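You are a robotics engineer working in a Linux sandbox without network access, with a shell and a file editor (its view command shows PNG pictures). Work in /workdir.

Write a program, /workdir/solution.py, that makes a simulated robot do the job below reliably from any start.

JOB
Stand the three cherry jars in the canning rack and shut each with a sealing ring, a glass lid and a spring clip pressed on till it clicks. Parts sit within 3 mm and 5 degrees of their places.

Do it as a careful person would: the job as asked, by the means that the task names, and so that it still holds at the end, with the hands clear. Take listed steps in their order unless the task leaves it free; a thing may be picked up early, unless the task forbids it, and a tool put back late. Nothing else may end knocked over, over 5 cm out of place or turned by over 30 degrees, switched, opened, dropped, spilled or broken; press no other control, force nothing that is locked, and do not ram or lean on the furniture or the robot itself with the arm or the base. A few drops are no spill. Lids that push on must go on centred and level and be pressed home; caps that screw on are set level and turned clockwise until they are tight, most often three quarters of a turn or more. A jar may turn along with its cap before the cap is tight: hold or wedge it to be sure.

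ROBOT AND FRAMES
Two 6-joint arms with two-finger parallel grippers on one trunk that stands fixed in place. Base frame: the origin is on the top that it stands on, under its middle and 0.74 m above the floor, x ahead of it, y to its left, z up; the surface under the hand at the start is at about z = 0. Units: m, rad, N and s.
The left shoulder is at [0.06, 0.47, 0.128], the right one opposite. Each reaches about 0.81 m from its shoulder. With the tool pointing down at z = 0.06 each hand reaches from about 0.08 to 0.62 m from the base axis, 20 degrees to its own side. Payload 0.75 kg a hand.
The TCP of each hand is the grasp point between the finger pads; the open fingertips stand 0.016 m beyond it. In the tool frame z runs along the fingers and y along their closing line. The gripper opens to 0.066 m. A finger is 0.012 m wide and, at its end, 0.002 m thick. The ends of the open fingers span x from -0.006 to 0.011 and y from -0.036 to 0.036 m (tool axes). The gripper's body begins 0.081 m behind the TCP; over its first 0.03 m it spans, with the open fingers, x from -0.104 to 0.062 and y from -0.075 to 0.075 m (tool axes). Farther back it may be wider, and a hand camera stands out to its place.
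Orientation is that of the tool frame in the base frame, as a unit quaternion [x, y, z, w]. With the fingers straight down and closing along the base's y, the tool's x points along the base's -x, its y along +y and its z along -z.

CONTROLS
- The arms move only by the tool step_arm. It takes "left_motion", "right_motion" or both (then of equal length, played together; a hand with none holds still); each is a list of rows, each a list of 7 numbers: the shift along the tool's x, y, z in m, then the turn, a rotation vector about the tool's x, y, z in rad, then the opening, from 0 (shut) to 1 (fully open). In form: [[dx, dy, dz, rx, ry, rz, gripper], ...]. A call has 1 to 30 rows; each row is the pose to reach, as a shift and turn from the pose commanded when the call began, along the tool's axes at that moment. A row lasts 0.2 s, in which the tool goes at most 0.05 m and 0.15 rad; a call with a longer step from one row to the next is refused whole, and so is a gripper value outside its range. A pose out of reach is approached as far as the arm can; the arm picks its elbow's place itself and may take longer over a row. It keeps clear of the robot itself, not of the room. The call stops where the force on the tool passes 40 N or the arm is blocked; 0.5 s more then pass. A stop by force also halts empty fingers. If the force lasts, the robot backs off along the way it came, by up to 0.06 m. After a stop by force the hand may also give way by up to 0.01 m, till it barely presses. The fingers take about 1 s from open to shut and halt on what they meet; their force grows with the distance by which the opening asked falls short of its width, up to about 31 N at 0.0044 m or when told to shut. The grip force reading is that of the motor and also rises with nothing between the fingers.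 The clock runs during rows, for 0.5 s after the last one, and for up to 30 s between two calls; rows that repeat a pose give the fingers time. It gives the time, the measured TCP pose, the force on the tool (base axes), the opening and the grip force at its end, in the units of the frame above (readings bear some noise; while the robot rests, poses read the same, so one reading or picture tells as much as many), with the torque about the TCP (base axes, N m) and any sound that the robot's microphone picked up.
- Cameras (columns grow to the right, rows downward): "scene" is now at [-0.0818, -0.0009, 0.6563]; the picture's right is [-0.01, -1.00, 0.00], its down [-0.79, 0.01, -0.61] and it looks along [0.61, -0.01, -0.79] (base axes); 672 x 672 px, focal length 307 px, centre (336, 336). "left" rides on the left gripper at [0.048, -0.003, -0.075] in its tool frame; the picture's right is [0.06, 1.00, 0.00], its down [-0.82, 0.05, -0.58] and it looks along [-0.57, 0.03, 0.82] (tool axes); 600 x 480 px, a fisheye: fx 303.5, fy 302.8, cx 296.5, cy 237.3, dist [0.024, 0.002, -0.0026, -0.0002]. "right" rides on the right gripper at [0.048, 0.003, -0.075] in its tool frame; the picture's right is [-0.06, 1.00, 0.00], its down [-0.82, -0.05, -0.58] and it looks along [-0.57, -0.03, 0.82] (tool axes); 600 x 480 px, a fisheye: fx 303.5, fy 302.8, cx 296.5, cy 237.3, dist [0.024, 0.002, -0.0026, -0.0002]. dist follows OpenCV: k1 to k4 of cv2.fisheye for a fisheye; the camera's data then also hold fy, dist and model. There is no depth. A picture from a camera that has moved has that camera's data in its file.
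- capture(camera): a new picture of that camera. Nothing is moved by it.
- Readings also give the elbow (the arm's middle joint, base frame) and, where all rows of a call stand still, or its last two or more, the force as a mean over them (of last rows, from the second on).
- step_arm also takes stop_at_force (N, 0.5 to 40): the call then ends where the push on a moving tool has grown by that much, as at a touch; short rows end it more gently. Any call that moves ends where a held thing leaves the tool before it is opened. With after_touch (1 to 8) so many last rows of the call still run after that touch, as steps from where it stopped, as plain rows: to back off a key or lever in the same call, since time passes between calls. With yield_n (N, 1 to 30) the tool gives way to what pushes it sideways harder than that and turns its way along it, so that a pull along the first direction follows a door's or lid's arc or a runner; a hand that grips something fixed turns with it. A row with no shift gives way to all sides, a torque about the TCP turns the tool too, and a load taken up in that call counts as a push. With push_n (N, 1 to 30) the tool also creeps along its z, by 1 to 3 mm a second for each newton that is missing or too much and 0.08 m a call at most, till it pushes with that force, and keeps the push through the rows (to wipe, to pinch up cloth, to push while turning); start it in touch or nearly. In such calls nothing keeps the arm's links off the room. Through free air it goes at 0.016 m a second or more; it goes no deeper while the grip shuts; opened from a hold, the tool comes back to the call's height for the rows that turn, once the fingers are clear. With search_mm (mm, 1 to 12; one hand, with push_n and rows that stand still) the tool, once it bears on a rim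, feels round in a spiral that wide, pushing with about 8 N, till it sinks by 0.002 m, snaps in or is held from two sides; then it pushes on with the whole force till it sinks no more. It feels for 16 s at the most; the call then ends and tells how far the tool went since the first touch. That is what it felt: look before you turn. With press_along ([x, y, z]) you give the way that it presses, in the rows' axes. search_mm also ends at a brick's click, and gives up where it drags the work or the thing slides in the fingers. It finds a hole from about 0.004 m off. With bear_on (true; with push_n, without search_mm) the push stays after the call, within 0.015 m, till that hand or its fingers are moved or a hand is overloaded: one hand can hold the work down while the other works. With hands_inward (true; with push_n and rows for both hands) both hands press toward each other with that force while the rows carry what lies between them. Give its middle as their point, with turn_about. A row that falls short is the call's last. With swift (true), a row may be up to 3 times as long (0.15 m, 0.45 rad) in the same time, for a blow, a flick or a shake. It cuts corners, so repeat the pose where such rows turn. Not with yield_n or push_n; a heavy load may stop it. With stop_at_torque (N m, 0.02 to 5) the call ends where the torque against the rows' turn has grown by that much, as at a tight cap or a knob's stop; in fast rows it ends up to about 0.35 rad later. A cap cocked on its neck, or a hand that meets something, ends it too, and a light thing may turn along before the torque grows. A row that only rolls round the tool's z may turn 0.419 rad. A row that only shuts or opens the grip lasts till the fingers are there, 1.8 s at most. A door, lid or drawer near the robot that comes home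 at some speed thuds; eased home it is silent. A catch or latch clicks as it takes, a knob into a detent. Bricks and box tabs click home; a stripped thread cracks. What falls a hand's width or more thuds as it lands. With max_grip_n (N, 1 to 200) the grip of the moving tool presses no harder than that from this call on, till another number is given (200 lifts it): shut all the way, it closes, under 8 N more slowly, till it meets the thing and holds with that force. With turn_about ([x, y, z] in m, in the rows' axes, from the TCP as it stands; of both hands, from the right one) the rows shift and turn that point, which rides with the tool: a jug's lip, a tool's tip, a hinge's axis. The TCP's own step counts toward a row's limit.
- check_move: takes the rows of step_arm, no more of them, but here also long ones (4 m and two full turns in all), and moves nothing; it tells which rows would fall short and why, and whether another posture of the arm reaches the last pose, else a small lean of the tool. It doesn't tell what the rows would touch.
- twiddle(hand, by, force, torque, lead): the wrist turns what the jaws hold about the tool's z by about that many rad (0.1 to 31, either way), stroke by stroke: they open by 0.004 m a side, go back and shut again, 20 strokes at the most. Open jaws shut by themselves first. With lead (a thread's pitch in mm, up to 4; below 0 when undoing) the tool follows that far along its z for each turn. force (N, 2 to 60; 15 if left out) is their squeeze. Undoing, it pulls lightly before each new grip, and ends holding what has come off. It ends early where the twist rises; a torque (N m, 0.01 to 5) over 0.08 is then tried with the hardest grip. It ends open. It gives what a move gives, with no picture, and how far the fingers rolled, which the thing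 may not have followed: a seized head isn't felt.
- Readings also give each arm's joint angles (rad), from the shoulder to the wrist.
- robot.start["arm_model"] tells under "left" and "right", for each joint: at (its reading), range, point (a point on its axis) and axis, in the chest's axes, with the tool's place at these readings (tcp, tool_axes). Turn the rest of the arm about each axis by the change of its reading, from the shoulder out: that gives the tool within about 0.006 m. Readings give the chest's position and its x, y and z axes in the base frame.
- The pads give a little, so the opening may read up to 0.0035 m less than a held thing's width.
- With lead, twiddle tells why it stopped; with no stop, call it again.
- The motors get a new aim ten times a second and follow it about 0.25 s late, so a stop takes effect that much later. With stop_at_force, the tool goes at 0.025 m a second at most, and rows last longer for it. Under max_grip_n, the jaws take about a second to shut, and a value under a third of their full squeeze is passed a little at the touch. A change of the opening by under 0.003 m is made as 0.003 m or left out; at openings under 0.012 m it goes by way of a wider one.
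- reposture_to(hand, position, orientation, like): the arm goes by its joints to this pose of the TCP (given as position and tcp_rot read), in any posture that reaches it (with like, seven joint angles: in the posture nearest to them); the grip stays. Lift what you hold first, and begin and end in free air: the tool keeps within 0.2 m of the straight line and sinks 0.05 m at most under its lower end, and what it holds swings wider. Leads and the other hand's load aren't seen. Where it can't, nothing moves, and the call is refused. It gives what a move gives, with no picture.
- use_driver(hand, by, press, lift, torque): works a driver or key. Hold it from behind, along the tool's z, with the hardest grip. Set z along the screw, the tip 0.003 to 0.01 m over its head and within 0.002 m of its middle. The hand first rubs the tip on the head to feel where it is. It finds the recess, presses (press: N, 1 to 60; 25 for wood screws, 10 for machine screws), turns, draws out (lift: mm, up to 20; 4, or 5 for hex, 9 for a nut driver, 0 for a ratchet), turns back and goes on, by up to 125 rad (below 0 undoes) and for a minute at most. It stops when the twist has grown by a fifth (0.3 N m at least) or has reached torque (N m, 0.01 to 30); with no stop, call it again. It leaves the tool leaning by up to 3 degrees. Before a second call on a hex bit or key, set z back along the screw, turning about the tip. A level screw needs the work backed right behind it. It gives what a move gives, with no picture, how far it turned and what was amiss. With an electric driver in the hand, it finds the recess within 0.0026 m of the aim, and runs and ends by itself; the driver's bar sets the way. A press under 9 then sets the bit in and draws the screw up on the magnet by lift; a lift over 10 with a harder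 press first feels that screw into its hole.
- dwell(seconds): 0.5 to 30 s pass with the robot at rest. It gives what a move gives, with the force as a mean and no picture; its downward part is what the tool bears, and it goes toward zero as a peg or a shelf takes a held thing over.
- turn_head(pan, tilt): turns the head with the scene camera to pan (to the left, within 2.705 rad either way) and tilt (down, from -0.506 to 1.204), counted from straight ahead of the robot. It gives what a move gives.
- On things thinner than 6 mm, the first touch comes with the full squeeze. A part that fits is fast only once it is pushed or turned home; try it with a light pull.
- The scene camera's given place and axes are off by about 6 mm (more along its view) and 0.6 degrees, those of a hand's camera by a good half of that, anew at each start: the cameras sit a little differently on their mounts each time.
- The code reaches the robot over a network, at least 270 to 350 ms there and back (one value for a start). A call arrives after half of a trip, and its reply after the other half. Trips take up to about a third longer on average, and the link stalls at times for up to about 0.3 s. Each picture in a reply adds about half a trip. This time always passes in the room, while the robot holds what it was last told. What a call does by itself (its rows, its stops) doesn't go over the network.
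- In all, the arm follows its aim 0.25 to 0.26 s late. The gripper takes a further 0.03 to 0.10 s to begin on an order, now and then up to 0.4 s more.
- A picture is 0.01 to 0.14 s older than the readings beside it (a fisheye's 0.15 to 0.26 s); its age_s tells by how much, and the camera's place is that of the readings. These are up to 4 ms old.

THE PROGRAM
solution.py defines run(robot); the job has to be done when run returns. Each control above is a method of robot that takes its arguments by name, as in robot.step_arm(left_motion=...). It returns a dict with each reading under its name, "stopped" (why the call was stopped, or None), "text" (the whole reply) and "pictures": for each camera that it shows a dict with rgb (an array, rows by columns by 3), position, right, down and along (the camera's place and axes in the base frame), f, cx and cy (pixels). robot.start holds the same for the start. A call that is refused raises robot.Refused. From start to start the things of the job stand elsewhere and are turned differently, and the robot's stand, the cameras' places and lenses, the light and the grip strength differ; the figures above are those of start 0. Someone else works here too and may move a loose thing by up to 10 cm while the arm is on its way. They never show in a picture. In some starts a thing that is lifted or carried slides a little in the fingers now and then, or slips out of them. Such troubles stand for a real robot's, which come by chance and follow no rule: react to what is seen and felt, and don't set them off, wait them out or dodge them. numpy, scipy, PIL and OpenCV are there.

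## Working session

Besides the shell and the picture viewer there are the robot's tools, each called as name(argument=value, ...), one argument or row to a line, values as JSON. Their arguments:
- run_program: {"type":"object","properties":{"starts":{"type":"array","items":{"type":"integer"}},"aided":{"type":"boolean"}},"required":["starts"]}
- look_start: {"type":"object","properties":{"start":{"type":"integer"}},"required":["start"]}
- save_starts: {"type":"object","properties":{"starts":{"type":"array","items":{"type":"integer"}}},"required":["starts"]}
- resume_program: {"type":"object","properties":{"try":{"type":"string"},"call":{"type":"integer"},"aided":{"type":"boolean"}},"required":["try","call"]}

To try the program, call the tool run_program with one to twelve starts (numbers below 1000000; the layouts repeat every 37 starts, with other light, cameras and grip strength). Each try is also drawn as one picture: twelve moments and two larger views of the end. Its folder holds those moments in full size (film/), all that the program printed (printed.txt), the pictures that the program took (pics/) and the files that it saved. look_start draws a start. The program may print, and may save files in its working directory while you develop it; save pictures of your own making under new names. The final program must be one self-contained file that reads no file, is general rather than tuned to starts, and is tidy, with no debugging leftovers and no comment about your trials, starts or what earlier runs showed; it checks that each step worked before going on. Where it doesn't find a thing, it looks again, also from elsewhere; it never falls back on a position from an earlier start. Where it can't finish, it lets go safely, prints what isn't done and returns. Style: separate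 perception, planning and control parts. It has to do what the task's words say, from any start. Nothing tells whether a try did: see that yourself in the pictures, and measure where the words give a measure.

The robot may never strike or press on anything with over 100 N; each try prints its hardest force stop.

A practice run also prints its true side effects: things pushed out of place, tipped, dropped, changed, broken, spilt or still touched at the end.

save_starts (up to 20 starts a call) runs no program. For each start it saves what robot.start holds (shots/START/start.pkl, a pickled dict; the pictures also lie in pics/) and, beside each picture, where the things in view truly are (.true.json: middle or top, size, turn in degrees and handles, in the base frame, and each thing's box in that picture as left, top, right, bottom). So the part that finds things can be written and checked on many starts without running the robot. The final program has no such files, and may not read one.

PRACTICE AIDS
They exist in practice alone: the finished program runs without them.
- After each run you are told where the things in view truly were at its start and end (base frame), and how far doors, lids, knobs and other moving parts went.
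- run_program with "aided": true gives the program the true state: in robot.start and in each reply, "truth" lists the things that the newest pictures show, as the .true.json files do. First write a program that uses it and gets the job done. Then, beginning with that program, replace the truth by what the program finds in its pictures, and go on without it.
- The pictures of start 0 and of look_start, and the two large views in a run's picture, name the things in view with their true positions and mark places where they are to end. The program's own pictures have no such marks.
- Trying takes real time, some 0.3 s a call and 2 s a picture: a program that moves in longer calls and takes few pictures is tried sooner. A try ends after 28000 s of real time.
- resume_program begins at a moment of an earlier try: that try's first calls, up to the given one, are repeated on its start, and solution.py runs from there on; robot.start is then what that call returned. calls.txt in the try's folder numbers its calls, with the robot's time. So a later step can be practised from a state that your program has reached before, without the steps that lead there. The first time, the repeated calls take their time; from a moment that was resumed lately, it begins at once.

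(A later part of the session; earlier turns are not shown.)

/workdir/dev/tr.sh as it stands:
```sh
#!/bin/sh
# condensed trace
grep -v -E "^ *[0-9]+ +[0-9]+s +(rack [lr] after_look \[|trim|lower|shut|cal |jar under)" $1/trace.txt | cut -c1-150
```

run_program(
  starts=[75,76,77,78,79,80,81,82,83,84,85,86],
  aided=true,
)

```text
start 75: the program ran to its end; ended at 1948 s after 803 calls; force stops 0; side effects: none; picture: runs/037_start75/film.png
truly, at the start (base frame, m): canning rack middle [0.328, 0.079, 0.023], turned -94.0 degrees; open cherry jar middle [0.184, 0.277, 0.042], turned -165.0 degrees; sealing ring middle [0.278, -0.105, 0.022], turned -90.0 degrees; glass lid middle [0.456, -0.19, 0.01], turned -171.0 degrees; open cherry jar middle [0.267, 0.413, 0.042], turned -143.0 degrees; sealing ring middle [0.278, -0.195, 0.022], turned -90.0 degrees; glass lid middle [0.571, -0.279, 0.01], turned -151.0 degrees; open cherry jar middle [0.27, 0.543, 0.042], turned -30.0 degrees; sealing ring middle [0.278, -0.285, 0.022], turned -90.0 degrees; glass lid middle [0.305, -0.405, 0.01], turned -20.0 degrees; spring clip middle [0.441, 0.262, 0.007], turned -115.0 degrees; spring clip middle [0.49, 0.49, 0.007], turned -89.0 degrees; spring clip middle [0.395, 0.538, 0.012], turned -40.0 degrees; ring board middle [0.323, -0.195, 0.011], turned -90.0 degrees; leaflet middle [0.615, 0.155, 0.133], turned -90.0 degrees; clip board middle [0.376, 0.38, 0.019], turned -90.0 degrees
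truly, at the end (base frame, m): canning rack middle [0.328, 0.079, 0.023], turned -94.0 degrees; open cherry jar middle [0.293, 0.028, 0.052], turned -24.0 degrees; sealing ring middle [0.389, 0.07, 0.094], turned 173.0 degrees; glass lid middle [0.39, 0.074, 0.096], turned 98.0 degrees; open cherry jar middle [0.3, 0.135, 0.052], turned -137.0 degrees; sealing ring middle [0.305, 0.133, 0.094], turned -110.0 degrees; glass lid middle [0.3, 0.135, 0.096], turned 139.0 degrees; open cherry jar middle [0.39, 0.075, 0.052], turned 92.0 degrees; sealing ring middle [0.294, 0.023, 0.094], turned -169.0 degrees; glass lid middle [0.293, 0.027, 0.096], turned -25.0 degrees; spring clip middle [0.293, 0.028, 0.099], turned 13.0 degrees; spring clip middle [0.3, 0.135, 0.099], turned -108.0 degrees; spring clip middle [0.39, 0.075, 0.099], turned -3.0 degrees; clip board middle [0.376, 0.38, 0.019], turned -90.0 degrees; canning pot middle [0.638, 0.545, 0.085], turned -93.0 degrees
inject jar
jar for cup 2: the left arm was stopped: injected: the held thing left the tool
jar for cup 2: it has fallen
inject ring
ring for cup 1: the right arm was stopped: injected: the held thing left the tool
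ring for cup 1: it has fallen
ring for cup 1: it does not sit as it should
inject lid
lid for cup 1: the right arm was stopped: injected: the held thing left the tool
lid for cup 1: it has fallen
All three jars are in the rack and shut.

start 76: the program ran to its end; ended at 1814 s after 759 calls; force stops 0; side effects: none; picture: runs/037_start76/film.png
truly, at the start (base frame, m): canning rack middle [0.34, 0.097, 0.023], turned -93.0 degrees; open cherry jar middle [0.12, 0.116, 0.042], turned -9.0 degrees; sealing ring middle [0.278, -0.105, 0.022], turned -90.0 degrees; glass lid middle [0.144, -0.018, 0.01], turned -62.0 degrees; open cherry jar middle [0.27, 0.41, 0.042], turned 86.0 degrees; sealing ring middle [0.278, -0.195, 0.022], turned -90.0 degrees; glass lid middle [0.396, -0.259, 0.018], turned 36.0 degrees; open cherry jar middle [0.216, 0.547, 0.042], turned 162.0 degrees; sealing ring middle [0.278, -0.285, 0.022], turned -90.0 degrees; glass lid middle [0.484, -0.11, 0.01], turned -46.0 degrees; spring clip middle [0.315, 0.314, 0.007], turned -78.0 degrees; spring clip middle [0.436, 0.466, 0.015], turned 68.0 degrees; spring clip middle [0.484, 0.348, 0.007], turned -43.0 degrees; ring board middle [0.323, -0.195, 0.011], turned -90.0 degrees; leaflet middle [0.641, -0.005, 0.133], turned -91.0 degrees; clip board middle [0.406, 0.393, 0.019], turned -92.0 degrees
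truly, at the end (base frame, m): canning rack middle [0.34, 0.097, 0.023], turned -93.0 degrees; open cherry jar middle [0.402, 0.094, 0.052], turned 34.0 degrees; sealing ring middle [0.303, 0.098, 0.04], turned -129.0 degrees; glass lid middle [0.307, 0.045, 0.096], turned -126.0 degrees; open cherry jar middle [0.312, 0.152, 0.052], turned 38.0 degrees; sealing ring middle [0.309, 0.048, 0.094], turned -34.0 degrees; glass lid middle [0.341, 0.094, 0.02], turned 137.0 degrees; open cherry jar middle [0.307, 0.044, 0.052], turned 54.0 degrees; sealing ring middle [0.402, 0.089, 0.094], turned 178.0 degrees; glass lid middle [0.401, 0.094, 0.096], turned -92.0 degrees; spring clip middle [0.307, 0.044, 0.099], turned 147.0 degrees; spring clip middle [0.312, 0.152, 0.099], turned -3.0 degrees; spring clip middle [0.402, 0.094, 0.099], turned 177.0 degrees; clip board middle [0.406, 0.393, 0.019], turned -92.0 degrees; canning pot middle [0.628, 0.56, 0.085], turned -90.0 degrees
inject jar
jar for cup 2: the left arm was stopped: injected: the held thing left the tool
jar for cup 2: it has fallen
inject lid
lid for cup 1: the right arm was stopped: injected: the held thing left the tool
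lid for cup 1: it has fallen
inject clip
clip for cup 1: the left arm was stopped: injected: the held thing left the tool
clip for cup 1: it has fallen
inject clip
clip for cup 1: the left arm was stopped: injected: the held thing left the tool
clip for cup 1: it has fallen
All three jars are in the rack and shut.

start 77: the program ran to its end; ended at 1969 s after 807 calls; force stops 0; side effects: none; picture: runs/037_start77/film.png
truly, at the start (base frame, m): canning rack middle [0.316, 0.011, 0.023], turned -83.0 degrees; open cherry jar middle [0.214, 0.238, 0.042], turned -93.0 degrees; sealing ring middle [0.357, -0.227, 0.022], turned -85.0 degrees; glass lid middle [0.468, -0.312, 0.018], turned -159.0 degrees; open cherry jar middle [0.487, 0.232, 0.042], turned 51.0 degrees; sealing ring middle [0.365, -0.317, 0.022], turned -85.0 degrees; glass lid middle [0.029, -0.102, 0.01], turned 0.0 degrees; open cherry jar middle [0.244, 0.441, 0.042], turned -171.0 degrees; sealing ring middle [0.372, -0.406, 0.022], turned -85.0 degrees; glass lid middle [0.455, -0.457, 0.014], turned 14.0 degrees; spring clip middle [0.308, 0.246, 0.007], turned 47.0 degrees; spring clip middle [0.402, 0.466, 0.007], turned -155.0 degrees; spring clip middle [0.418, 0.25, 0.015], turned -93.0 degrees; ring board middle [0.41, -0.313, 0.011], turned -85.0 degrees; leaflet middle [0.661, 0.039, 0.133], turned -89.0 degrees; clip board middle [0.386, 0.293, 0.019], turned -92.0 degrees
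truly, at the end (base frame, m): canning rack middle [0.316, 0.011, 0.023], turned -83.0 degrees; open cherry jar middle [0.378, 0.019, 0.052], turned 88.0 degrees; sealing ring middle [0.374, 0.017, 0.094], turned 113.0 degrees; glass lid middle [0.378, 0.019, 0.096], turned 29.0 degrees; open cherry jar middle [0.28, 0.061, 0.052], turned 10.0 degrees; sealing ring middle [0.297, -0.044, 0.094], turned -68.0 degrees; glass lid middle [0.291, -0.046, 0.096], turned -173.0 degrees; open cherry jar middle [0.292, -0.046, 0.052], turned 122.0 degrees; sealing ring middle [0.275, 0.059, 0.094], turned 113.0 degrees; glass lid middle [0.28, 0.061, 0.096], turned -42.0 degrees; spring clip middle [0.378, 0.019, 0.099], turned 112.0 degrees; spring clip middle [0.292, -0.046, 0.099], turned -67.0 degrees; spring clip middle [0.28, 0.061, 0.099], turned 112.0 degrees; ring board middle [0.41, -0.313, 0.011], turned -85.0 degrees; clip board middle [0.386, 0.293, 0.019], turned -92.0 degrees; canning pot middle [0.628, 0.46, 0.085], turned -90.0 degrees
inject jar
jar for cup 3: the left arm was stopped: injected: the held thing left the tool
jar for cup 3: it has fallen
inject lid
lid for cup 1: the right arm was stopped: injected: the held thing left the tool
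lid for cup 1: it has fallen
inject clip
clip for cup 1: the left arm was stopped: injected: the held thing left the tool
clip for cup 1: it has fallen
All three jars are in the rack and shut.

start 78: the program ran to its end; ended at 1662 s after 692 calls; force stops 0; side effects: none; picture: runs/037_start78/film.png
truly, at the start (base frame, m): canning rack middle [0.261, 0.035, 0.023], turned -97.0 degrees; open cherry jar middle [0.24, 0.218, 0.042], turned 146.0 degrees; sealing ring middle [0.228, -0.155, 0.022], turned -90.0 degrees; glass lid middle [0.117, -0.287, 0.01], turned -19.0 degrees; open cherry jar middle [0.075, 0.24, 0.042], turned -141.0 degrees; sealing ring middle [0.228, -0.245, 0.022], turned -90.0 degrees; glass lid middle [0.315, -0.299, 0.018], turned 58.0 degrees; open cherry jar middle [0.22, 0.462, 0.042], turned 49.0 degrees; sealing ring middle [0.228, -0.335, 0.022], turned -90.0 degrees; glass lid middle [0.232, -0.457, 0.01], turned 12.0 degrees; spring clip middle [0.429, 0.158, 0.007], turned 82.0 degrees; spring clip middle [0.345, 0.285, 0.015], turned -87.0 degrees; spring clip middle [0.396, 0.537, 0.011], turned 49.0 degrees; ring board middle [0.273, -0.245, 0.011], turned -90.0 degrees; leaflet middle [0.597, 0.018, 0.133], turned -98.0 degrees; clip board middle [0.364, 0.373, 0.019], turned -82.0 degrees
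truly, at the end (base frame, m): canning rack middle [0.261, 0.035, 0.023], turned -97.0 degrees; open cherry jar middle [0.223, -0.014, 0.052], turned 120.0 degrees; sealing ring middle [0.225, -0.01, 0.094], turned -22.0 degrees; glass lid middle [0.223, -0.014, 0.096], turned 179.0 degrees; open cherry jar middle [0.237, 0.093, 0.052], turned -81.0 degrees; sealing ring middle [0.324, 0.032, 0.094], turned -10.0 degrees; glass lid middle [0.237, 0.093, 0.096], turned 9.0 degrees; open cherry jar middle [0.323, 0.027, 0.052], turned -84.0 degrees; sealing ring middle [0.238, 0.088, 0.094], turned -171.0 degrees; glass lid middle [0.323, 0.027, 0.096], turned -14.0 degrees; spring clip middle [0.323, 0.027, 0.099], turned 171.0 degrees; spring clip middle [0.237, 0.093, 0.099], turned -173.0 degrees; spring clip middle [0.223, -0.014, 0.099], turned 157.0 degrees; clip board middle [0.364, 0.373, 0.019], turned -82.0 degrees; canning pot middle [0.578, 0.51, 0.085], turned -90.0 degrees; ring board middle [0.273, -0.245, 0.011], turned -90.0 degrees
All three jars are in the rack and shut.

start 79: the program ran to its end; ended at 2120 s after 847 calls; force stops 0; side effects: none; picture: runs/037_start79/film.png
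truly, at the start (base frame, m): canning rack middle [0.388, -0.098, 0.023], turned 165.0 degrees; open cherry jar middle [0.13, -0.026, 0.042], turned -78.0 degrees; sealing ring middle [0.278, -0.305, 0.022], turned -90.0 degrees; glass lid middle [0.479, -0.356, 0.01], turned 168.0 degrees; open cherry jar middle [0.165, 0.124, 0.042], turned 170.0 degrees; sealing ring middle [0.278, -0.395, 0.022], turned -90.0 degrees; glass lid middle [0.434, -0.45, 0.016], turned -15.0 degrees; open cherry jar middle [0.147, 0.296, 0.042], turned 7.0 degrees; sealing ring middle [0.278, -0.485, 0.022], turned -90.0 degrees; glass lid middle [0.125, -0.275, 0.01], turned 14.0 degrees; spring clip middle [0.294, 0.08, 0.007], turned 41.0 degrees; spring clip middle [0.384, 0.24, 0.013], turned -146.0 degrees; spring clip middle [0.383, 0.319, 0.011], turned 72.0 degrees; ring board middle [0.323, -0.395, 0.011], turned -90.0 degrees; clip board middle [0.422, 0.209, 0.019], turned -102.0 degrees; leaflet middle [0.659, -0.103, 0.133], turned -91.0 degrees
truly, at the end (base frame, m): canning rack middle [0.388, -0.098, 0.023], turned 165.0 degrees; open cherry jar middle [0.372, -0.158, 0.052], turned -137.0 degrees; sealing ring middle [0.443, -0.082, 0.094], turned 92.0 degrees; glass lid middle [0.447, -0.082, 0.096], turned 61.0 degrees; open cherry jar middle [0.344, -0.054, 0.052], turned 157.0 degrees; sealing ring middle [0.349, -0.052, 0.094], turned -60.0 degrees; glass lid middle [0.371, -0.159, 0.096], turned -42.0 degrees; open cherry jar middle [0.448, -0.082, 0.052], turned -82.0 degrees; sealing ring middle [0.374, -0.155, 0.094], turned -45.0 degrees; glass lid middle [0.345, -0.054, 0.096], turned 83.0 degrees; spring clip middle [0.448, -0.082, 0.099],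 turned 76.0 degrees; spring clip middle [0.344, -0.054, 0.099], turned 120.0 degrees; spring clip middle [0.372, -0.158, 0.099], turned 135.0 degrees; ring board middle [0.323, -0.395, 0.011], turned -90.0 degrees
inject jar
jar for cup 2: the right arm was stopped: injected: the held thing left the tool
jar for cup 2: it has fallen
inject lid
lid for cup 3: the right arm was stopped: injected: the held thing left the tool
lid for cup 3: it has fallen
inject clip
clip for cup 2: the left arm was stopped: injected: the held thing left the tool
clip for cup 2: it has fallen
inject clip
clip for cup 2: the right arm was stopped: injected: the held thing left the tool
clip for cup 2: it has fallen
All three jars are in the rack and shut.

start 80: the program ran to its end; ended at 1623 s after 683 calls; force stops 0; side effects: none; picture: runs/037_start80/film.png
truly, at the start (base frame, m): canning rack middle [0.358, 0.012, 0.023], turned -96.0 degrees; open cherry jar middle [0.136, -0.031, 0.042], turned -99.0 degrees; sealing ring middle [0.365, -0.195, 0.022], turned -105.0 degrees; glass lid middle [0.435, -0.408, 0.018], turned 160.0 degrees; open cherry jar middle [0.223, 0.249, 0.042], turned -63.0 degrees; sealing ring middle [0.341, -0.281, 0.022], turned -105.0 degrees; glass lid middle [0.103, -0.311, 0.01], turned 90.0 degrees; open cherry jar middle [0.228, 0.453, 0.042], turned -131.0 degrees; sealing ring middle [0.317, -0.368, 0.022], turned -105.0 degrees; glass lid middle [0.148, -0.186, 0.01], turned -72.0 degrees; spring clip middle [0.455, 0.422, 0.011], turned -33.0 degrees; spring clip middle [0.336, 0.272, 0.012], turned -42.0 degrees; spring clip middle [0.455, 0.347, 0.007], turned -105.0 degrees; ring board middle [0.385,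 -0.293, 0.011], turned -105.0 degrees; leaflet middle [0.636, -0.083, 0.133], turned -90.0 degrees; clip board middle [0.388, 0.295, 0.019], turned -90.0 degrees
truly, at the end (base frame, m): canning rack middle [0.358, 0.012, 0.023], turned -96.0 degrees; open cherry jar middle [0.321, -0.038, 0.052], turned 176.0 degrees; sealing ring middle [0.333, 0.064, 0.094], turned -171.0 degrees; glass lid middle [0.333, 0.069, 0.096], turned -27.0 degrees; open cherry jar middle [0.419, 0.006, 0.052], turned 147.0 degrees; sealing ring middle [0.415, 0.005, 0.094], turned 105.0 degrees; glass lid middle [0.322, -0.038, 0.096], turned -37.0 degrees; open cherry jar middle [0.332, 0.069, 0.052], turned 87.0 degrees; sealing ring middle [0.325, -0.036, 0.094], turned -51.0 degrees; glass lid middle [0.419, 0.006, 0.096], turned 171.0 degrees; spring clip middle [0.332, 0.069, 0.099], turned -172.0 degrees; spring clip middle [0.419, 0.006, 0.099], turned 113.0 degrees; spring clip middle [0.321, -0.038, 0.099], turned 128.0 degrees; clip board middle [0.388, 0.295, 0.019], turned -90.0 degrees; ring board middle [0.385, -0.293, 0.011], turned -105.0 degrees; canning pot middle [0.628, 0.46, 0.085], turned -90.0 degrees
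inject ring
ring for cup 3: the right arm was stopped: injected: the held thing left the tool
ring for cup 3: it has fallen
All three jars are in the rack and shut.

start 81: the program ran to its end; ended at 1823 s after 726 calls; force stops 0; side effects: none; picture: runs/037_start81/film.png
truly, at the start (base frame, m): canning rack middle [0.37, -0.015, 0.023], turned -94.0 degrees; open cherry jar middle [0.17, 0.063, 0.042], turned 59.0 degrees; sealing ring middle [0.278, -0.205, 0.022], turned -90.0 degrees; glass lid middle [0.575, -0.319, 0.01], turned 7.0 degrees; open cherry jar middle [0.137, 0.26, 0.042], turned 108.0 degrees; sealing ring middle [0.278, -0.295, 0.022], turned -90.0 degrees; glass lid middle [0.083, -0.104, 0.01], turned -51.0 degrees; open cherry jar middle [0.272, 0.445, 0.042], turned -125.0 degrees; sealing ring middle [0.278, -0.385, 0.022], turned -90.0 degrees; glass lid middle [0.355, -0.184, 0.018], turned 94.0 degrees; spring clip middle [0.419, 0.278, 0.014], turned 24.0 degrees; spring clip middle [0.411, 0.396, 0.015], turned -109.0 degrees; spring clip middle [0.48, 0.168, 0.007], turned -38.0 degrees; ring board middle [0.323, -0.295, 0.011], turned -90.0 degrees; clip board middle [0.375, 0.311, 0.019], turned -87.0 degrees; leaflet middle [0.641, -0.022, 0.133], turned -90.0 degrees
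truly, at the end (base frame, m): canning rack middle [0.37, -0.015, 0.023], turned -94.0 degrees; open cherry jar middle [0.431, -0.02, 0.052], turned 117.0 degrees; sealing ring middle [0.34, -0.064, 0.094], turned -65.0 degrees; glass lid middle [0.343, 0.041, 0.096], turned -36.0 degrees; open cherry jar middle [0.342, 0.041, 0.052], turned 133.0 degrees; sealing ring middle [0.427, -0.022, 0.094], turned 116.0 degrees; glass lid middle [0.334, -0.067, 0.096], turned -72.0 degrees; open cherry jar middle [0.335, -0.067, 0.052], turned 176.0 degrees; sealing ring middle [0.338, 0.039, 0.094], turned 114.0 degrees; glass lid middle [0.431, -0.02, 0.096], turned -3.0 degrees; spring clip middle [0.342, 0.041, 0.099], turned -65.0 degrees; spring clip middle [0.335, -0.067, 0.099], turned 116.0 degrees; spring clip middle [0.431, -0.02, 0.099], turned -65.0 degrees; clip board middle [0.375, 0.311, 0.019], turned -87.0 degrees; ring board middle [0.322, -0.295, 0.011], turned -90.0 degrees; canning pot middle [0.628, 0.46, 0.085], turned -90.0 degrees
jar for cup 3: it has moved
jar for cup 3: it is not where it was seen
All three jars are in the rack and shut.

start 82: the program ran to its end; ended at 1904 s after 795 calls; force stops 0; side effects: none; picture: runs/037_start82/film.png
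truly, at the start (base frame, m): canning rack middle [0.406, -0.039, 0.023], turned -92.0 degrees; open cherry jar middle [0.105, 0.086, 0.042], turned -43.0 degrees; sealing ring middle [0.335, -0.264, 0.022], turned -102.0 degrees; glass lid middle [0.176, -0.22, 0.01], turned -77.0 degrees; open cherry jar middle [0.469, 0.13, 0.042], turned 4.0 degrees; sealing ring middle [0.316, -0.352, 0.022], turned -102.0 degrees; glass lid middle [0.419, -0.417, 0.018], turned 137.0 degrees; open cherry jar middle [0.096, 0.24, 0.042], turned 88.0 degrees; sealing ring middle [0.297, -0.44, 0.022], turned -102.0 degrees; glass lid middle [0.398, -0.514, 0.016], turned 62.0 degrees; spring clip middle [0.476, 0.236, 0.007], turned 122.0 degrees; spring clip middle [0.313, 0.296, 0.012], turned 48.0 degrees; spring clip middle [0.332, 0.225, 0.015], turned 98.0 degrees; ring board middle [0.36, -0.362, 0.011], turned -102.0 degrees; clip board middle [0.375, 0.256, 0.019], turned -87.0 degrees; leaflet middle [0.656, -0.066, 0.133], turned -92.0 degrees
truly, at the end (base frame, m): canning rack middle [0.35, -0.039, 0.023], turned -96.0 degrees; open cherry jar middle [0.313, -0.09, 0.052], turned -80.0 degrees; sealing ring middle [0.325, 0.014, 0.094], turned 175.0 degrees; glass lid middle [0.41, -0.047, 0.096], turned -113.0 degrees; open cherry jar middle [0.411, -0.046, 0.052], turned -30.0 degrees; sealing ring middle [0.406, -0.047, 0.094], turned 99.0 degrees; glass lid middle [0.325, 0.018, 0.096], turned -176.0 degrees; open cherry jar middle [0.325, 0.018, 0.052], turned -38.0 degrees; sealing ring middle [0.318, -0.088, 0.094], turned -66.0 degrees; glass lid middle [0.314, -0.089, 0.096], turned 177.0 degrees; spring clip middle [0.313, -0.09, 0.099], turned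 -66.0 degrees; spring clip middle [0.325, 0.018, 0.099], turned -172.0 degrees; spring clip middle [0.411, -0.046, 0.099], turned -96.0 degrees; ring board middle [0.357, -0.361, 0.011], turned -103.0 degrees; clip board middle [0.374, 0.254, 0.019], turned -87.0 degrees
inject ring
ring for cup 3: the right arm was stopped: injected: the held thing left the tool
ring for cup 3: it has fallen
ring for cup 2: the fingers did not close on it as they should
ring for cup 2: the fingers did not close on it as they should
All three jars are in the rack and shut.

start 83: the program ran to its end; ended at 3565 s after 1339 calls; force stops 0; side effects: none; picture: runs/037_start83/film.png
truly, at the start (base frame, m): canning rack middle [0.319, -0.083, 0.023], turned -92.0 degrees; open cherry jar middle [0.294, 0.086, 0.042], turned 174.0 degrees; sealing ring middle [0.257, -0.282, 0.022], turned -91.0 degrees; glass lid middle [0.371, -0.247, 0.018], turned 177.0 degrees; open cherry jar middle [0.098, 0.258, 0.042], turned 176.0 degrees; sealing ring middle [0.255, -0.372, 0.022], turned -91.0 degrees; glass lid middle [0.155, -0.583, 0.01], turned 158.0 degrees; open cherry jar middle [0.137, -0.024, 0.042], turned -158.0 degrees; sealing ring middle [0.253, -0.462, 0.022], turned -91.0 degrees; glass lid middle [0.502, -0.322, 0.01], turned 87.0 degrees; spring clip middle [0.237, 0.192, 0.007], turned 64.0 degrees; spring clip middle [0.209, 0.351, 0.007], turned -21.0 degrees; spring clip middle [0.31, 0.231, 0.007], turned 90.0 degrees; clip board middle [0.388, 0.195, 0.019], turned -90.0 degrees; ring board middle [0.3, -0.373, 0.011], turned -91.0 degrees; leaflet middle [0.667, -0.127, 0.133], turned -89.0 degrees
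truly, at the end (base frame, m): canning rack middle [0.319, -0.083, 0.023], turned -92.0 degrees; open cherry jar middle [0.289, -0.029, 0.052], turned 172.0 degrees; sealing ring middle [0.288, -0.132, 0.094], turned -32.0 degrees; glass lid middle [0.381, -0.086, 0.096], turned -171.0 degrees; open cherry jar middle [0.38, -0.086, 0.052], turned 94.0 degrees; sealing ring middle [0.284, -0.03, 0.094], turned 105.0 degrees; glass lid middle [0.289, -0.029, 0.096], turned -41.0 degrees; open cherry jar middle [0.286, -0.136, 0.052], turned 104.0 degrees; sealing ring middle [0.385, -0.083, 0.094], turned -63.0 degrees; glass lid middle [0.285, -0.136, 0.096], turned -20.0 degrees; spring clip middle [0.38, -0.086, 0.099], turned 119.0 degrees; spring clip middle [0.286, -0.136, 0.099], turned 148.0 degrees; spring clip middle [0.289, -0.029, 0.099], turned 103.0 degrees; ring board middle [0.3, -0.373, 0.011], turned -91.0 degrees
inject jar
jar for cup 2: the right arm was stopped: injected: the held thing left the tool
jar for cup 2: it has fallen
inject ring
ring for cup 1: the right arm was stopped: injected: the held thing left the tool
ring for cup 1: it has fallen
inject clip
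clip for cup 3: the left arm was stopped: injected: the held thing left the tool
clip for cup 3: it has fallen
inject clip
clip for cup 3: the left arm was stopped: injected: the held thing left the tool
clip for cup 3: it has fallen
clip for cup 1: the fingers did not close on it as they should
clip for cup 1: it has moved
clip for cup 1: the fingers did not close on it as they should
clip for cup 1: it is not where it was seen
clip for cup 1: no clip is to be found
clip for cup 1: no clip is to be found
clip for cup 1: no clip is to be found
clip for cup 1: no clip is to be found
All three jars are in the rack and shut.

start 84: the program ran to its end; ended at 2413 s after 951 calls; force stops 0; side effects: none; picture: runs/037_start84/film.png
truly, at the start (base frame, m): canning rack middle [0.312, -0.121, 0.023], turned 88.0 degrees; open cherry jar middle [0.24, 0.069, 0.042], turned 168.0 degrees; sealing ring middle [0.278, -0.305, 0.022], turned -90.0 degrees; glass lid middle [0.139, -0.253, 0.01], turned 94.0 degrees; open cherry jar middle [0.26, 0.269, 0.042], turned -157.0 degrees; sealing ring middle [0.278, -0.395, 0.022], turned -90.0 degrees; glass lid middle [0.426, -0.471, 0.018], turned 116.0 degrees; open cherry jar middle [0.151, 0.293, 0.042], turned 85.0 degrees; sealing ring middle [0.278, -0.485, 0.022], turned -90.0 degrees; glass lid middle [0.461, -0.295, 0.01], turned 94.0 degrees; spring clip middle [0.433, 0.092, 0.007], turned 39.0 degrees; spring clip middle [0.198, 0.117, 0.007], turned 46.0 degrees; spring clip middle [0.233, 0.374, 0.007], turned -23.0 degrees; ring board middle [0.323, -0.395, 0.011], turned -90.0 degrees; clip board middle [0.41, 0.23, 0.019], turned -102.0 degrees; leaflet middle [0.634, -0.144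, 0.133], turned -95.0 degrees
truly, at the end (base frame, m): canning rack middle [0.313, -0.121, 0.023], turned 89.0 degrees; open cherry jar middle [0.342, -0.176, 0.052], turned -117.0 degrees; sealing ring middle [0.256, -0.119, 0.094], turned -73.0 degrees; glass lid middle [0.343, -0.175, 0.096], turned 63.0 degrees; open cherry jar middle [0.251, -0.12, 0.052], turned 156.0 degrees; sealing ring middle [0.343, -0.18, 0.094], turned -2.0 degrees; glass lid middle [0.345, -0.069, 0.096], turned -171.0 degrees; open cherry jar middle [0.345, -0.069, 0.052], turned 83.0 degrees; sealing ring middle [0.349, -0.066, 0.094], turned -61.0 degrees; glass lid middle [0.25, -0.121, 0.096], turned 136.0 degrees; spring clip middle [0.251, -0.12, 0.099], turned 104.0 degrees; spring clip middle [0.345, -0.069, 0.099], turned 119.0 degrees; spring clip middle [0.342, -0.176, 0.099], turned 0.0 degrees; ring board middle [0.322, -0.395, 0.011], turned -90.0 degrees
inject jar
jar for cup 2: the right arm was stopped: injected: the held thing left the tool
jar for cup 2: it has fallen
inject ring
ring for cup 2: the right arm was stopped: injected: the held thing left the tool
ring for cup 2: it has fallen
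lid for cup 3: the right arm was stopped: stopped in row 6 (right hand): the held thing left the tool; the commanded pose is now the measured one
lid for cup 3: it has fallen
inject lid
lid for cup 1: the right arm was stopped: injected: the held thing left the tool
lid for cup 1: it has fallen
lid for cup 1: it does not lie flat
inject clip
clip for cup 2: the left arm was stopped: injected: the held thing left the tool
clip for cup 2: it has fallen
clip for cup 1: the left arm was stopped: stopped in row 5 (left hand): the held thing left the tool; the commanded pose is now the measured one
clip for cup 1: it has fallen
All three jars are in the rack and shut.

start 85: the program ran to its end; ended at 2208 s after 882 calls; force stops 0; side effects: none; picture: runs/037_start85/film.png
truly, at the start (base frame, m): canning rack middle [0.349, -0.108, 0.023], turned -93.0 degrees; open cherry jar middle [0.124, 0.044, 0.042], turned -113.0 degrees; sealing ring middle [0.301, -0.361, 0.022], turned -83.0 degrees; glass lid middle [0.052, -0.262, 0.01], turned -18.0 degrees; open cherry jar middle [0.099, 0.175, 0.042], turned -122.0 degrees; sealing ring middle [0.313, -0.45, 0.022], turned -83.0 degrees; glass lid middle [0.472, -0.42, 0.014], turned 35.0 degrees; open cherry jar middle [0.12, 0.282, 0.042], turned -82.0 degrees; sealing ring middle [0.325, -0.539, 0.022], turned -83.0 degrees; glass lid middle [0.473, -0.528, 0.018], turned 9.0 degrees; spring clip middle [0.485, 0.129, 0.007], turned 100.0 degrees; spring clip middle [0.346, 0.295, 0.015], turned 91.0 degrees; spring clip middle [0.256, 0.207, 0.007], turned -117.0 degrees; canning pot middle [0.628, 0.36, 0.085], turned -90.0 degrees; clip board middle [0.38, 0.209, 0.019], turned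 -95.0 degrees; ring board middle [0.358, -0.444, 0.011], turned -83.0 degrees
truly, at the end (base frame, m): canning rack middle [0.349, -0.108, 0.023], turned -93.0 degrees; open cherry jar middle [0.316, -0.161, 0.052], turned -139.0 degrees; sealing ring middle [0.414, -0.108, 0.094], turned -47.0 degrees; glass lid middle [0.316, -0.162, 0.096], turned -19.0 degrees; open cherry jar middle [0.411, -0.112, 0.052], turned -148.0 degrees; sealing ring middle [0.318, -0.157, 0.094], turned -31.0 degrees; glass lid middle [0.32, -0.053, 0.096], turned 72.0 degrees; open cherry jar middle [0.32, -0.054, 0.052], turned -77.0 degrees; sealing ring middle [0.316, -0.055, 0.094], turned 103.0 degrees; glass lid middle [0.41, -0.113, 0.096], turned -14.0 degrees; spring clip middle [0.411, -0.112, 0.099], turned -47.0 degrees; spring clip middle [0.32, -0.054, 0.099], turned 102.0 degrees; spring clip middle [0.316, -0.161, 0.099], turned -33.0 degrees; ring board middle [0.357, -0.444, 0.011], turned -83.0 degrees
jar for cup 2: it has moved
inject lid
lid for cup 1: the right arm was stopped: injected: the held thing left the tool
lid for cup 1: it has fallen
clip for cup 1: the fingers did not close on it as they should
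clip for cup 1: it is not where it was seen
All three jars are in the rack and shut.

start 86: the program ran to its end; ended at 3773 s after 1434 calls; force stops 1, the hardest at 42 N; side effects: none; picture: runs/037_start86/film.png
truly, at the start (base frame, m): canning rack middle [0.308, 0.102, 0.023], turned -92.0 degrees; open cherry jar middle [0.212, 0.306, 0.042], turned 61.0 degrees; sealing ring middle [0.278, -0.105, 0.022], turned -90.0 degrees; glass lid middle [0.186, -0.342, 0.01], turned 145.0 degrees; open cherry jar middle [0.104, 0.277, 0.042], turned -69.0 degrees; sealing ring middle [0.278, -0.195, 0.022], turned -90.0 degrees; glass lid middle [0.106, -0.161, 0.01], turned 89.0 degrees; open cherry jar middle [0.163, 0.586, 0.042], turned -33.0 degrees; sealing ring middle [0.278, -0.285, 0.022], turned -90.0 degrees; glass lid middle [0.582, -0.272, 0.01], turned 150.0 degrees; spring clip middle [0.362, 0.576, 0.007], turned 175.0 degrees; spring clip middle [0.388, 0.525, 0.015], turned 133.0 degrees; spring clip middle [0.204, 0.481, 0.007], turned -132.0 degrees; ring board middle [0.323, -0.195, 0.011], turned -90.0 degrees; leaflet middle [0.593, 0.143, 0.133], turned -105.0 degrees; clip board middle [0.372, 0.403, 0.019], turned -95.0 degrees
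truly, at the end (base frame, m): canning rack middle [0.308, 0.102, 0.023], turned -92.0 degrees; open cherry jar middle [0.369, 0.099, 0.052], turned 54.0 degrees; sealing ring middle [0.369, 0.095, 0.094], turned 178.0 degrees; glass lid middle [0.275, 0.05, 0.096], turned -52.0 degrees; open cherry jar middle [0.279, 0.157, 0.052], turned -60.0 degrees; sealing ring middle [0.279, 0.152, 0.094], turned 177.0 degrees; glass lid middle [0.369, 0.099, 0.096], turned -127.0 degrees; open cherry jar middle [0.274, 0.05, 0.052], turned 82.0 degrees; sealing ring middle [0.276, 0.054, 0.094], turned -17.0 degrees; glass lid middle [0.28, 0.157, 0.096], turned 133.0 degrees; spring clip middle [0.205, 0.353, 0.021], turned 124.0 degrees; spring clip middle [0.274, 0.05, 0.099], turned -18.0 degrees; spring clip middle [0.369, 0.099, 0.099], turned -2.0 degrees; clip board middle [0.372, 0.403, 0.019], turned -95.0 degrees; canning pot middle [0.628, 0.56, 0.085], turned -90.0 degrees
lid for cup 1: the right arm was stopped: stopped in row 6 (right hand): the held thing left the tool; the commanded pose is now the measured one
lid for cup 1: it has fallen
inject clip
clip for cup 3: the left arm was stopped: injected: the held thing left the tool
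clip for cup 3: it has fallen
clip for cup 3: it is not where it was seen
clip for cup 3: it is not where it was seen
clip for cup 3: no clip is to be found
inject clip
clip for cup 3: the left arm was stopped: injected: the held thing left the tool
clip for cup 3: it has fallen
clip for cup 1: no clip is to be found
clip for cup 1: there is no way to get it to its seat
clip for cup 1: it is not where it was seen
clip for cup 1: no clip is to be found
clip for cup 1: no clip is to be found
clip for cup 1: the fingers did not close on it as they should
clip for cup 1: it is not where it was seen
clip for cup 1: no clip is to be found
clip for cup 1: no clip is to be found
clip for cup 1: no clip is to be found
clip for cup 1: no clip is to be found
clip for cup 1: no clip is to be found
clip for cup 1: no clip is to be found
Not done: clip for cup 1
```

```bash
cd /workdir && sh dev/tr.sh runs/037_start76 | awk '/===== lid/{f=1} f' | grep -v "carry len" | head -48
```

```text
 305  684s ===== lid cup 0
 311  696s inspect lid r 2 0.63 at [ 394. -261.   18.] tilt 1 err [ 0.5  0.2 -0.2] T(tilt 0 z [ 8. 27.])
 311  696s move right g7 final cost 0.37 lean 38/39
 319  715s picked w 54.7 hold [-0.4  0.  -0.5]
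 319  715s    will drop at row 28 of 29
 320  726s !! step_arm None injected: the held thing left the tool
 322  728s TROUBLE the right arm was stopped: injected: the held thing left the tool ['play', '_send']
 324  732s TROUBLE it has fallen ['let_go', 'release']
 324  732s ===== lid cup 0
 324  732s SEARCH lid [307.4 150.1 111.3]
 334  752s inspect lid l 3 0.50 at [309. 150.  96.] tilt 0 err [-29.2  57.8  75.6] T(tilt 180 z [10. 29.])
 334  752s FOUND at [309. 150.  96.] tilt 0 err [-29.2  57.8  75.6] T(tilt 180 z [10. 29.])
 339  773s SEATED lid 0.18 off [ 0.9 -0.2  0.2] at [309. 150.  96.] tilt 0 err [-28.3  58.1  75.6] T(tilt 180 z [10. 29.])
 347  796s    press 8 tip [310.  149.8 101.2] [0.5, -0.2, 3.3]
 348  798s PRESSED lid -4.2 False
 348  798s ===== lid cup 2
 355  816s inspect lid r 2 0.56 at [ 482. -112.    9.] tilt 3 err [ 0.2 -0.2 -1. ] T(tilt 0 z [ 0. 19.])
 355  816s move right g7 final cost 0.32 lean 36/39
 364  839s picked w 54.7 hold [ 0.8  0.  -0.5]
 370  851s    rack r after_look none
 370  851s    held 0.33 shift [-1.9 -0.2 -1.6] rot [ 1.2 -2.1  0.8] at [400.  92. 121.] tilt 2 err [-0.2  0.7  0.6] T(tilt 2 z [109. 130.])
 379  867s    rack r after_look none
 382  876s SEATED lid 0.41 off [ 0.3  0.1 -0.2] at [399.  91.  96.] tilt 0 err [ 0.2 -0.1 -0.5] T(tilt 0 z [ 86. 105.])
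 392  900s    press 8 tip [400.1  91.3 105.5] [0.7, -0.5, 7.0]
 393  903s PRESSED lid 0.7 False
 393  903s ===== lid cup 1
 399  916s inspect lid l 2 0.48 at [142. -20.   8.] tilt 2 err [ 0.8 -0.3 -1.6] T(tilt 0 z [ 0. 19.])
 399  916s move left g0 final cost 0.00 lean 2/0
 407  934s picked w 54.7 hold [-0.  0. -0.]
 413  947s    held 0.35 shift [-0.3  0.2  0.4] rot [ 0.9 -0.7  1.7] at [304.  43. 119.] tilt 1 err [-0.8  0.1 -1.2] T(tilt 1 z [110. 130.])
 427  972s SEATED lid 0.44 off [-0.1  0.1  0. ] at [304.  43.  95.] tilt 0 err [-0.  -0.2 -0.7] T(tilt 0 z [ 86. 105.])
 435  990s    press 8 tip [305.3  42.8 105.4] [4.1, -8.5, 12.0]
 436  992s PRESSED lid 0.3 False
 436  992s ===== clip cup 2
 442 1013s inspect clip l 2 0.58 at [480. 348.   8.] tilt 1 err [-1.2  1.6  0.8] T(tilt 90 z [ 0. 14.])
 442 1013s move left g64 stage [203.9 304.6] cost 2.52 lean 1/0
 450 1040s picked w 3.2 hold [-0.6  0.   0.6]
 454 1053s    held 0.39 shift [-1.6 -0.2 -1.7] rot [0.4 2.4 0.2] at [201. 301.  45.] tilt 2 err [-1.3  1.1  1.9] T(tilt 90 z [36. 51.])
 459 1063s ===== clip cup 2
 465 1079s inspect clip l 2 0.59 at [201. 299.   8.] tilt 1 err [-0.6  0.3  0.5] T(tilt 90 z [ 0. 14.])
 465 1079s move left g7 stage [200. 300.] cost 1.25 lean 45/45
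 473 1100s picked w 20.9 hold [-0.2  0.  -0. ]
 476 1108s    held 0.54 shift [-0.5 -0.   0.5] rot [-0.4  0.7 -0.3] at [200. 302.  56.] tilt 1 err [-1.6  0.4  0.1] T(tilt 1 z [35. 77.])
 480 1117s ===== clip cup 2
 486 1124s inspect clip l 2 0.40 at [201. 301.  21.] tilt 2 err [-1.   0.8  0.4] T(tilt 0 z [ 0. 41.])
 486 1124s move left g0 final cost 0.07 lean 2/0
 494 1140s picked w 13.0 hold [-0.3  0.   0. ]
 500 1156s    held 0.45 shift [-0.6  0.1 -0.9] rot [-0.4 -2.2 -0.5] at [399.  92. 135.] tilt 2 err [-0.4  1.   0.7] T(tilt 2 z [112. 156.])
```

```bash
cd /workdir && sh dev/tr.sh runs/037_start86 | awk '/===== clip/{f=1} f' | grep -v -E "carry len|=====|   rack|   press|   held" | tail -n +14 | cut -c1-125| head -100
```

```text
 513 1230s SEARCH clip [125.1 403.9  11.2]
 513 1230s survey 3
 532 1276s inspect clip l 3 0.45 at [-63. 537.  34.] tilt 42 err [-268.9   52.8   27.1] T(tilt 90 z [ 0. 14.])
 532 1276s FOUND at [-63. 537.  34.] tilt 42 err [-268.9   52.8   27.1] T(tilt 90 z [ 0. 14.])
 542 1332s inspect clip l None 0.45 at [-63. 537.  34.] tilt 42 err [-268.9   52.8   27.1] T(tilt 90 z [ 0. 14.])
 542 1332s TROUBLE it is not where it was seen ['advance', 'prepare']
 542 1332s SEARCH clip [-57.4 535.5  32. ]
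 542 1332s survey 3
 560 1392s inspect clip l None 0.35 at [-76. 523.  22.] tilt 30 err [-281.7   38.8   14.7] T(tilt 90 z [ 0. 14.])
 569 1427s inspect clip l None 0.29 at [-52. 528.  31.] tilt 28 err [-257.6   44.1   24.2] T(tilt 90 z [ 0. 14.])
 580 1471s inspect clip l None 0.25 at [-95. 509.  28.] tilt 38 err [-300.9   24.6   20.6] T(tilt 90 z [ 0. 14.])
 580 1471s survey 14
 634 1606s inspect clip l None 0.56 at [-37. 402.  24.] tilt 41 err [-248.    37.7    2.6] T(tilt 180 z [ 0. 41.])
 643 1635s inspect clip l None 0.53 at [256. 749.  26.] tilt 32 err [-133.1  220.8   10.9] T(tilt 90 z [ 8. 22.])
 653 1662s inspect clip r None 0.47 at [ 328. -609.   21.] tilt 14 err [ 116.4 -972.4    0.2] T(tilt 180 z [ 0. 41.])
 663 1693s inspect clip l None 0.46 at [516. 216.  40.] tilt 6 err [ 126.9 -311.6   25.3] T(tilt 90 z [ 8. 22.])
 663 1693s TROUBLE no clip is to be found ['recover', 'search']
 669 1727s inspect clip l 2 0.58 at [202. 484.   8.] tilt 1 err [-3.2  0.   0.8] T(tilt 90 z [ 0. 14.])
 669 1727s move left g14 stage [242.1 385.6] cost 2.48 lean 18/17
 677 1752s picked w 3.1 hold [-1.   0.  -0.7]
 690 1781s inspect clip l 2 0.50 at [240. 382.   8.] tilt 1
 690 1781s move left g7 stage [240. 380.] cost 1.37 lean 46/45
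 699 1803s picked w 21.0 hold [ 0.   0.  -0.3]
 699 1803s    will drop at row 24 of 25
 700 1811s !! step_arm None injected: the held thing left the tool
 702 1813s TROUBLE the left arm was stopped: injected: the held thing left the tool ['play', '_send']
 704 1817s TROUBLE it has fallen ['let_go', 'release']
 704 1817s SEARCH clip [240.3 382.1  62.3]
 704 1817s survey 3
 724 1870s inspect clip l 3 0.57 at [274. 398.   8.] tilt 0 err [-2.   0.8  0.6] T(tilt 90 z [ 0. 14.])
 724 1870s FOUND at [274. 398.   8.] tilt 0 err [-2.   0.8  0.6] T(tilt 90 z [ 0. 14.])
 730 1898s inspect clip l 2 0.60 at [274. 398.   8.] tilt 0 err [-2.   0.8  0.5] T(tilt 90 z [ 0. 14.])
 730 1898s move left g7 stage [240. 380.] cost 1.36 lean 45/45
 738 1921s picked w 21.6 hold [ 1.1  0.  -0.8]
 751 1946s inspect clip l 2 0.43 at [241. 380.  21.] tilt 0 err [-2.3 -0.5 -0. ] T(tilt 0 z [ 0. 41.])
 751 1946s move left g0 final cost 0.12 lean 0/0
 760 1964s picked w 13.2 hold [-1.1  0.  -0.3]
 778 2006s SEATED clip 0.32 off [ 0.3 -0.7  1.7] at [372. 102. 100.] tilt 3 err [0.9 1.2 0.5] T(tilt 0 z [ 80. 121.])
 787 2033s !! step_arm snap None
 788 2035s PRESSED clip -1.5 True
 794 2058s inspect clip l 2 0.57 at [385. 530.  16.] tilt 1 err [-4.2  1.4  1. ] T(tilt 90 z [ 8. 22.])
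 794 2058s move left g66 stage [237.9 394.4] cost 2.55 lean 16/15
 802 2087s picked w 3.4 hold [-0.7  0.  -0.5]
 817 2123s inspect clip l 2 0.59 at [240. 402.   7.] tilt 0 err [-2.5 -0.   0.2] T(tilt 90 z [ 0. 14.])
 817 2123s move left g7 stage [240. 400.] cost 1.27 lean 45/45
 826 2149s picked w 21.8 hold [ 0.8  0.  -0.8]
 840 2175s inspect clip l 2 0.40 at [242. 401.  22.] tilt 0 err [-2.9 -0.5  0.6] T(tilt 0 z [ 0. 41.])
 840 2175s move left g0 final cost 0.05 lean 0/0
 848 2193s picked w 13.2 hold [-0.9  0.  -0.3]
 866 2236s SEATED clip 0.40 off [0.6 0.4 1. ] at [278.  52. 100.] tilt 1 err [ 0.8  0.2 -0.3] T(tilt 0 z [ 80. 121.])
 876 2256s !! step_arm snap None
 877 2258s PRESSED clip -0.6 True
 877 2258s SEARCH clip None
 877 2258s survey 14
 932 2380s inspect clip r None 0.49 at [ 331. -573.   23.] tilt 11 err [  55.8 -626.   -75.6] T(tilt 0 z [ 78. 119.])
 941 2406s inspect clip r None 0.38 at [ 246. -574.   21.] tilt 29 err [ -29.5 -626.4  -77.8] T(tilt 0 z [ 78. 119.])
 950 2433s inspect clip r None 0.37 at [ 277. -573.   23.] tilt 35 err [   1.5 -626.   -75.6] T(tilt 0 z [ 78. 119.])
 959 2461s inspect clip r None 0.36 at [-109. -207.   20.] tilt 39 err [-384.6 -260.1  -79. ] T(tilt 0 z [ 78. 119.])
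 959 2461s TROUBLE no clip is to be found ['recover', 'search']
 959 2461s SEARCH clip None
 959 2461s survey 14
1012 2588s inspect clip r None 0.48 at [ 273. -572.   19.] tilt 14 err [  -2.9 -624.6  -79.6] T(tilt 0 z [ 78. 119.])
1020 2614s TROUBLE the right arm fell short of its goal ['go', 'travel']
1030 2637s inspect clip l 3 0.31 at [-73. 409.  19.] tilt 42 err [-279.3   52.7   -1.9] T(tilt 180 z [ 0. 41.])
1030 2637s FOUND at [-73. 409.  19.] tilt 42 err [-279.3   52.7   -1.9] T(tilt 180 z [ 0. 41.])
1036 2656s inspect clip l 2 0.43 at [-78. 415.  22.] tilt 23 err [-284.4   59.3    1.5] T(tilt 180 z [ 0. 41.])
1036 2656s TROUBLE there is no way to get it to its seat ['advance', 'prepare']
1045 2690s inspect clip l None 0.43 at [-78. 415.  22.] tilt 23 err [-284.4   59.3    1.5] T(tilt 180 z [ 0. 41.])
1045 2690s TROUBLE it is not where it was seen ['advance', 'prepare']
1046 2704s SEARCH clip [-79.3 413.   28.4]
1046 2704s survey 3
1064 2748s inspect clip l None 0.35 at [-96. 553.  14.] tilt 38 err [-302.6  197.5   -6.7] T(tilt 180 z [ 0. 41.])
1074 2783s inspect clip l None 0.32 at [-69. 294.  20.] tilt 9 err [-275.1  -61.9   -0.6] T(tilt 180 z [ 0. 41.])
1083 2811s inspect clip l None 0.30 at [-69. 334.  23.] tilt 9 err [-275.9  -22.4    2.3] T(tilt 180 z [ 0. 41.])
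1083 2811s survey 14
1133 2936s !! step_arm None stopped in row 8 (right hand): the arm was blocked (hand on something outside); the commanded pos
1135 2938s TROUBLE the right arm was stopped: stopped in row 8 (right hand): the arm was blocked (hand on something outside);
1136 2940s !! step_arm None stopped in row 3 (right hand): the force on the tool passed its limit at 42 N (the readings are f
1138 2942s TROUBLE the right arm was stopped: stopped in row 3 (right hand): the force on the tool passed its limit at 42 N (
1148 2964s inspect clip l None 0.44 at [-61. 409.  22.] tilt 46 err [-267.1   53.3    1. ] T(tilt 180 z [ 0. 41.])
1158 2996s inspect clip r None 0.39 at [ 134. -365.   19.] tilt 45 err [-141.  -417.5  -80. ] T(tilt 0 z [ 78. 119.])
1158 2996s TROUBLE no clip is to be found ['recover', 'search']
1158 2996s SEARCH clip None
1158 2996s survey 14
1210 3131s !! step_arm None stopped in row 6 (right hand): the arm was blocked; the commanded pose is now the measured one
1212 3133s TROUBLE the right arm was stopped: stopped in row 6 (right hand): the arm was blocked; the commanded pose is now t
1222 3160s inspect clip l None 0.53 at [718. 202.  24.] tilt 16 err [347.4 100.2 -74.5] T(tilt 0 z [ 78. 119.])
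1230 3189s !! step_arm None stopped in row 12 (right hand): the arm was blocked (forearm on something outside); the commanded
1232 3191s TROUBLE the right arm was stopped: stopped in row 12 (right hand): the arm was blocked (forearm on something outsi
1233 3193s !! step_arm None stopped in row 5 (right hand): the arm was blocked (forearm on something outside); the commanded 
1235 3195s TROUBLE the right arm was stopped: stopped in row 5 (right hand): the arm was blocked (forearm on something outsid
1235 3195s TROUBLE no clip is to be found ['recover', 'search']
1235 3195s SEARCH clip None
1235 3195s survey 14
1287 3308s inspect clip l 3 0.39 at [522. 203.  42.] tilt 8 err [151.8 101.4 -57.5] T(tilt 0 z [ 78. 119.])
1287 3308s FOUND at [522. 203.  42.] tilt 8 err [151.8 101.4 -57.5] T(tilt 0 z [ 78. 119.])
1293 3336s inspect clip l 2 0.33 at [510. 168.  34.] tilt 29 err [140.   66.5 -64.7] T(tilt 0 z [ 78. 119.])
1293 3336s move left g40 stage [216.1 315.4] cost 5.25 lean 32/50
1302 3371s TROUBLE the fingers did not close on it as they should ['advance', 'pick']
1312 3407s inspect clip l None 0.33 at [511. 168.  34.] tilt 29 err [140.5  66.2 -65.3] T(tilt 0 z [ 78. 119.])
```

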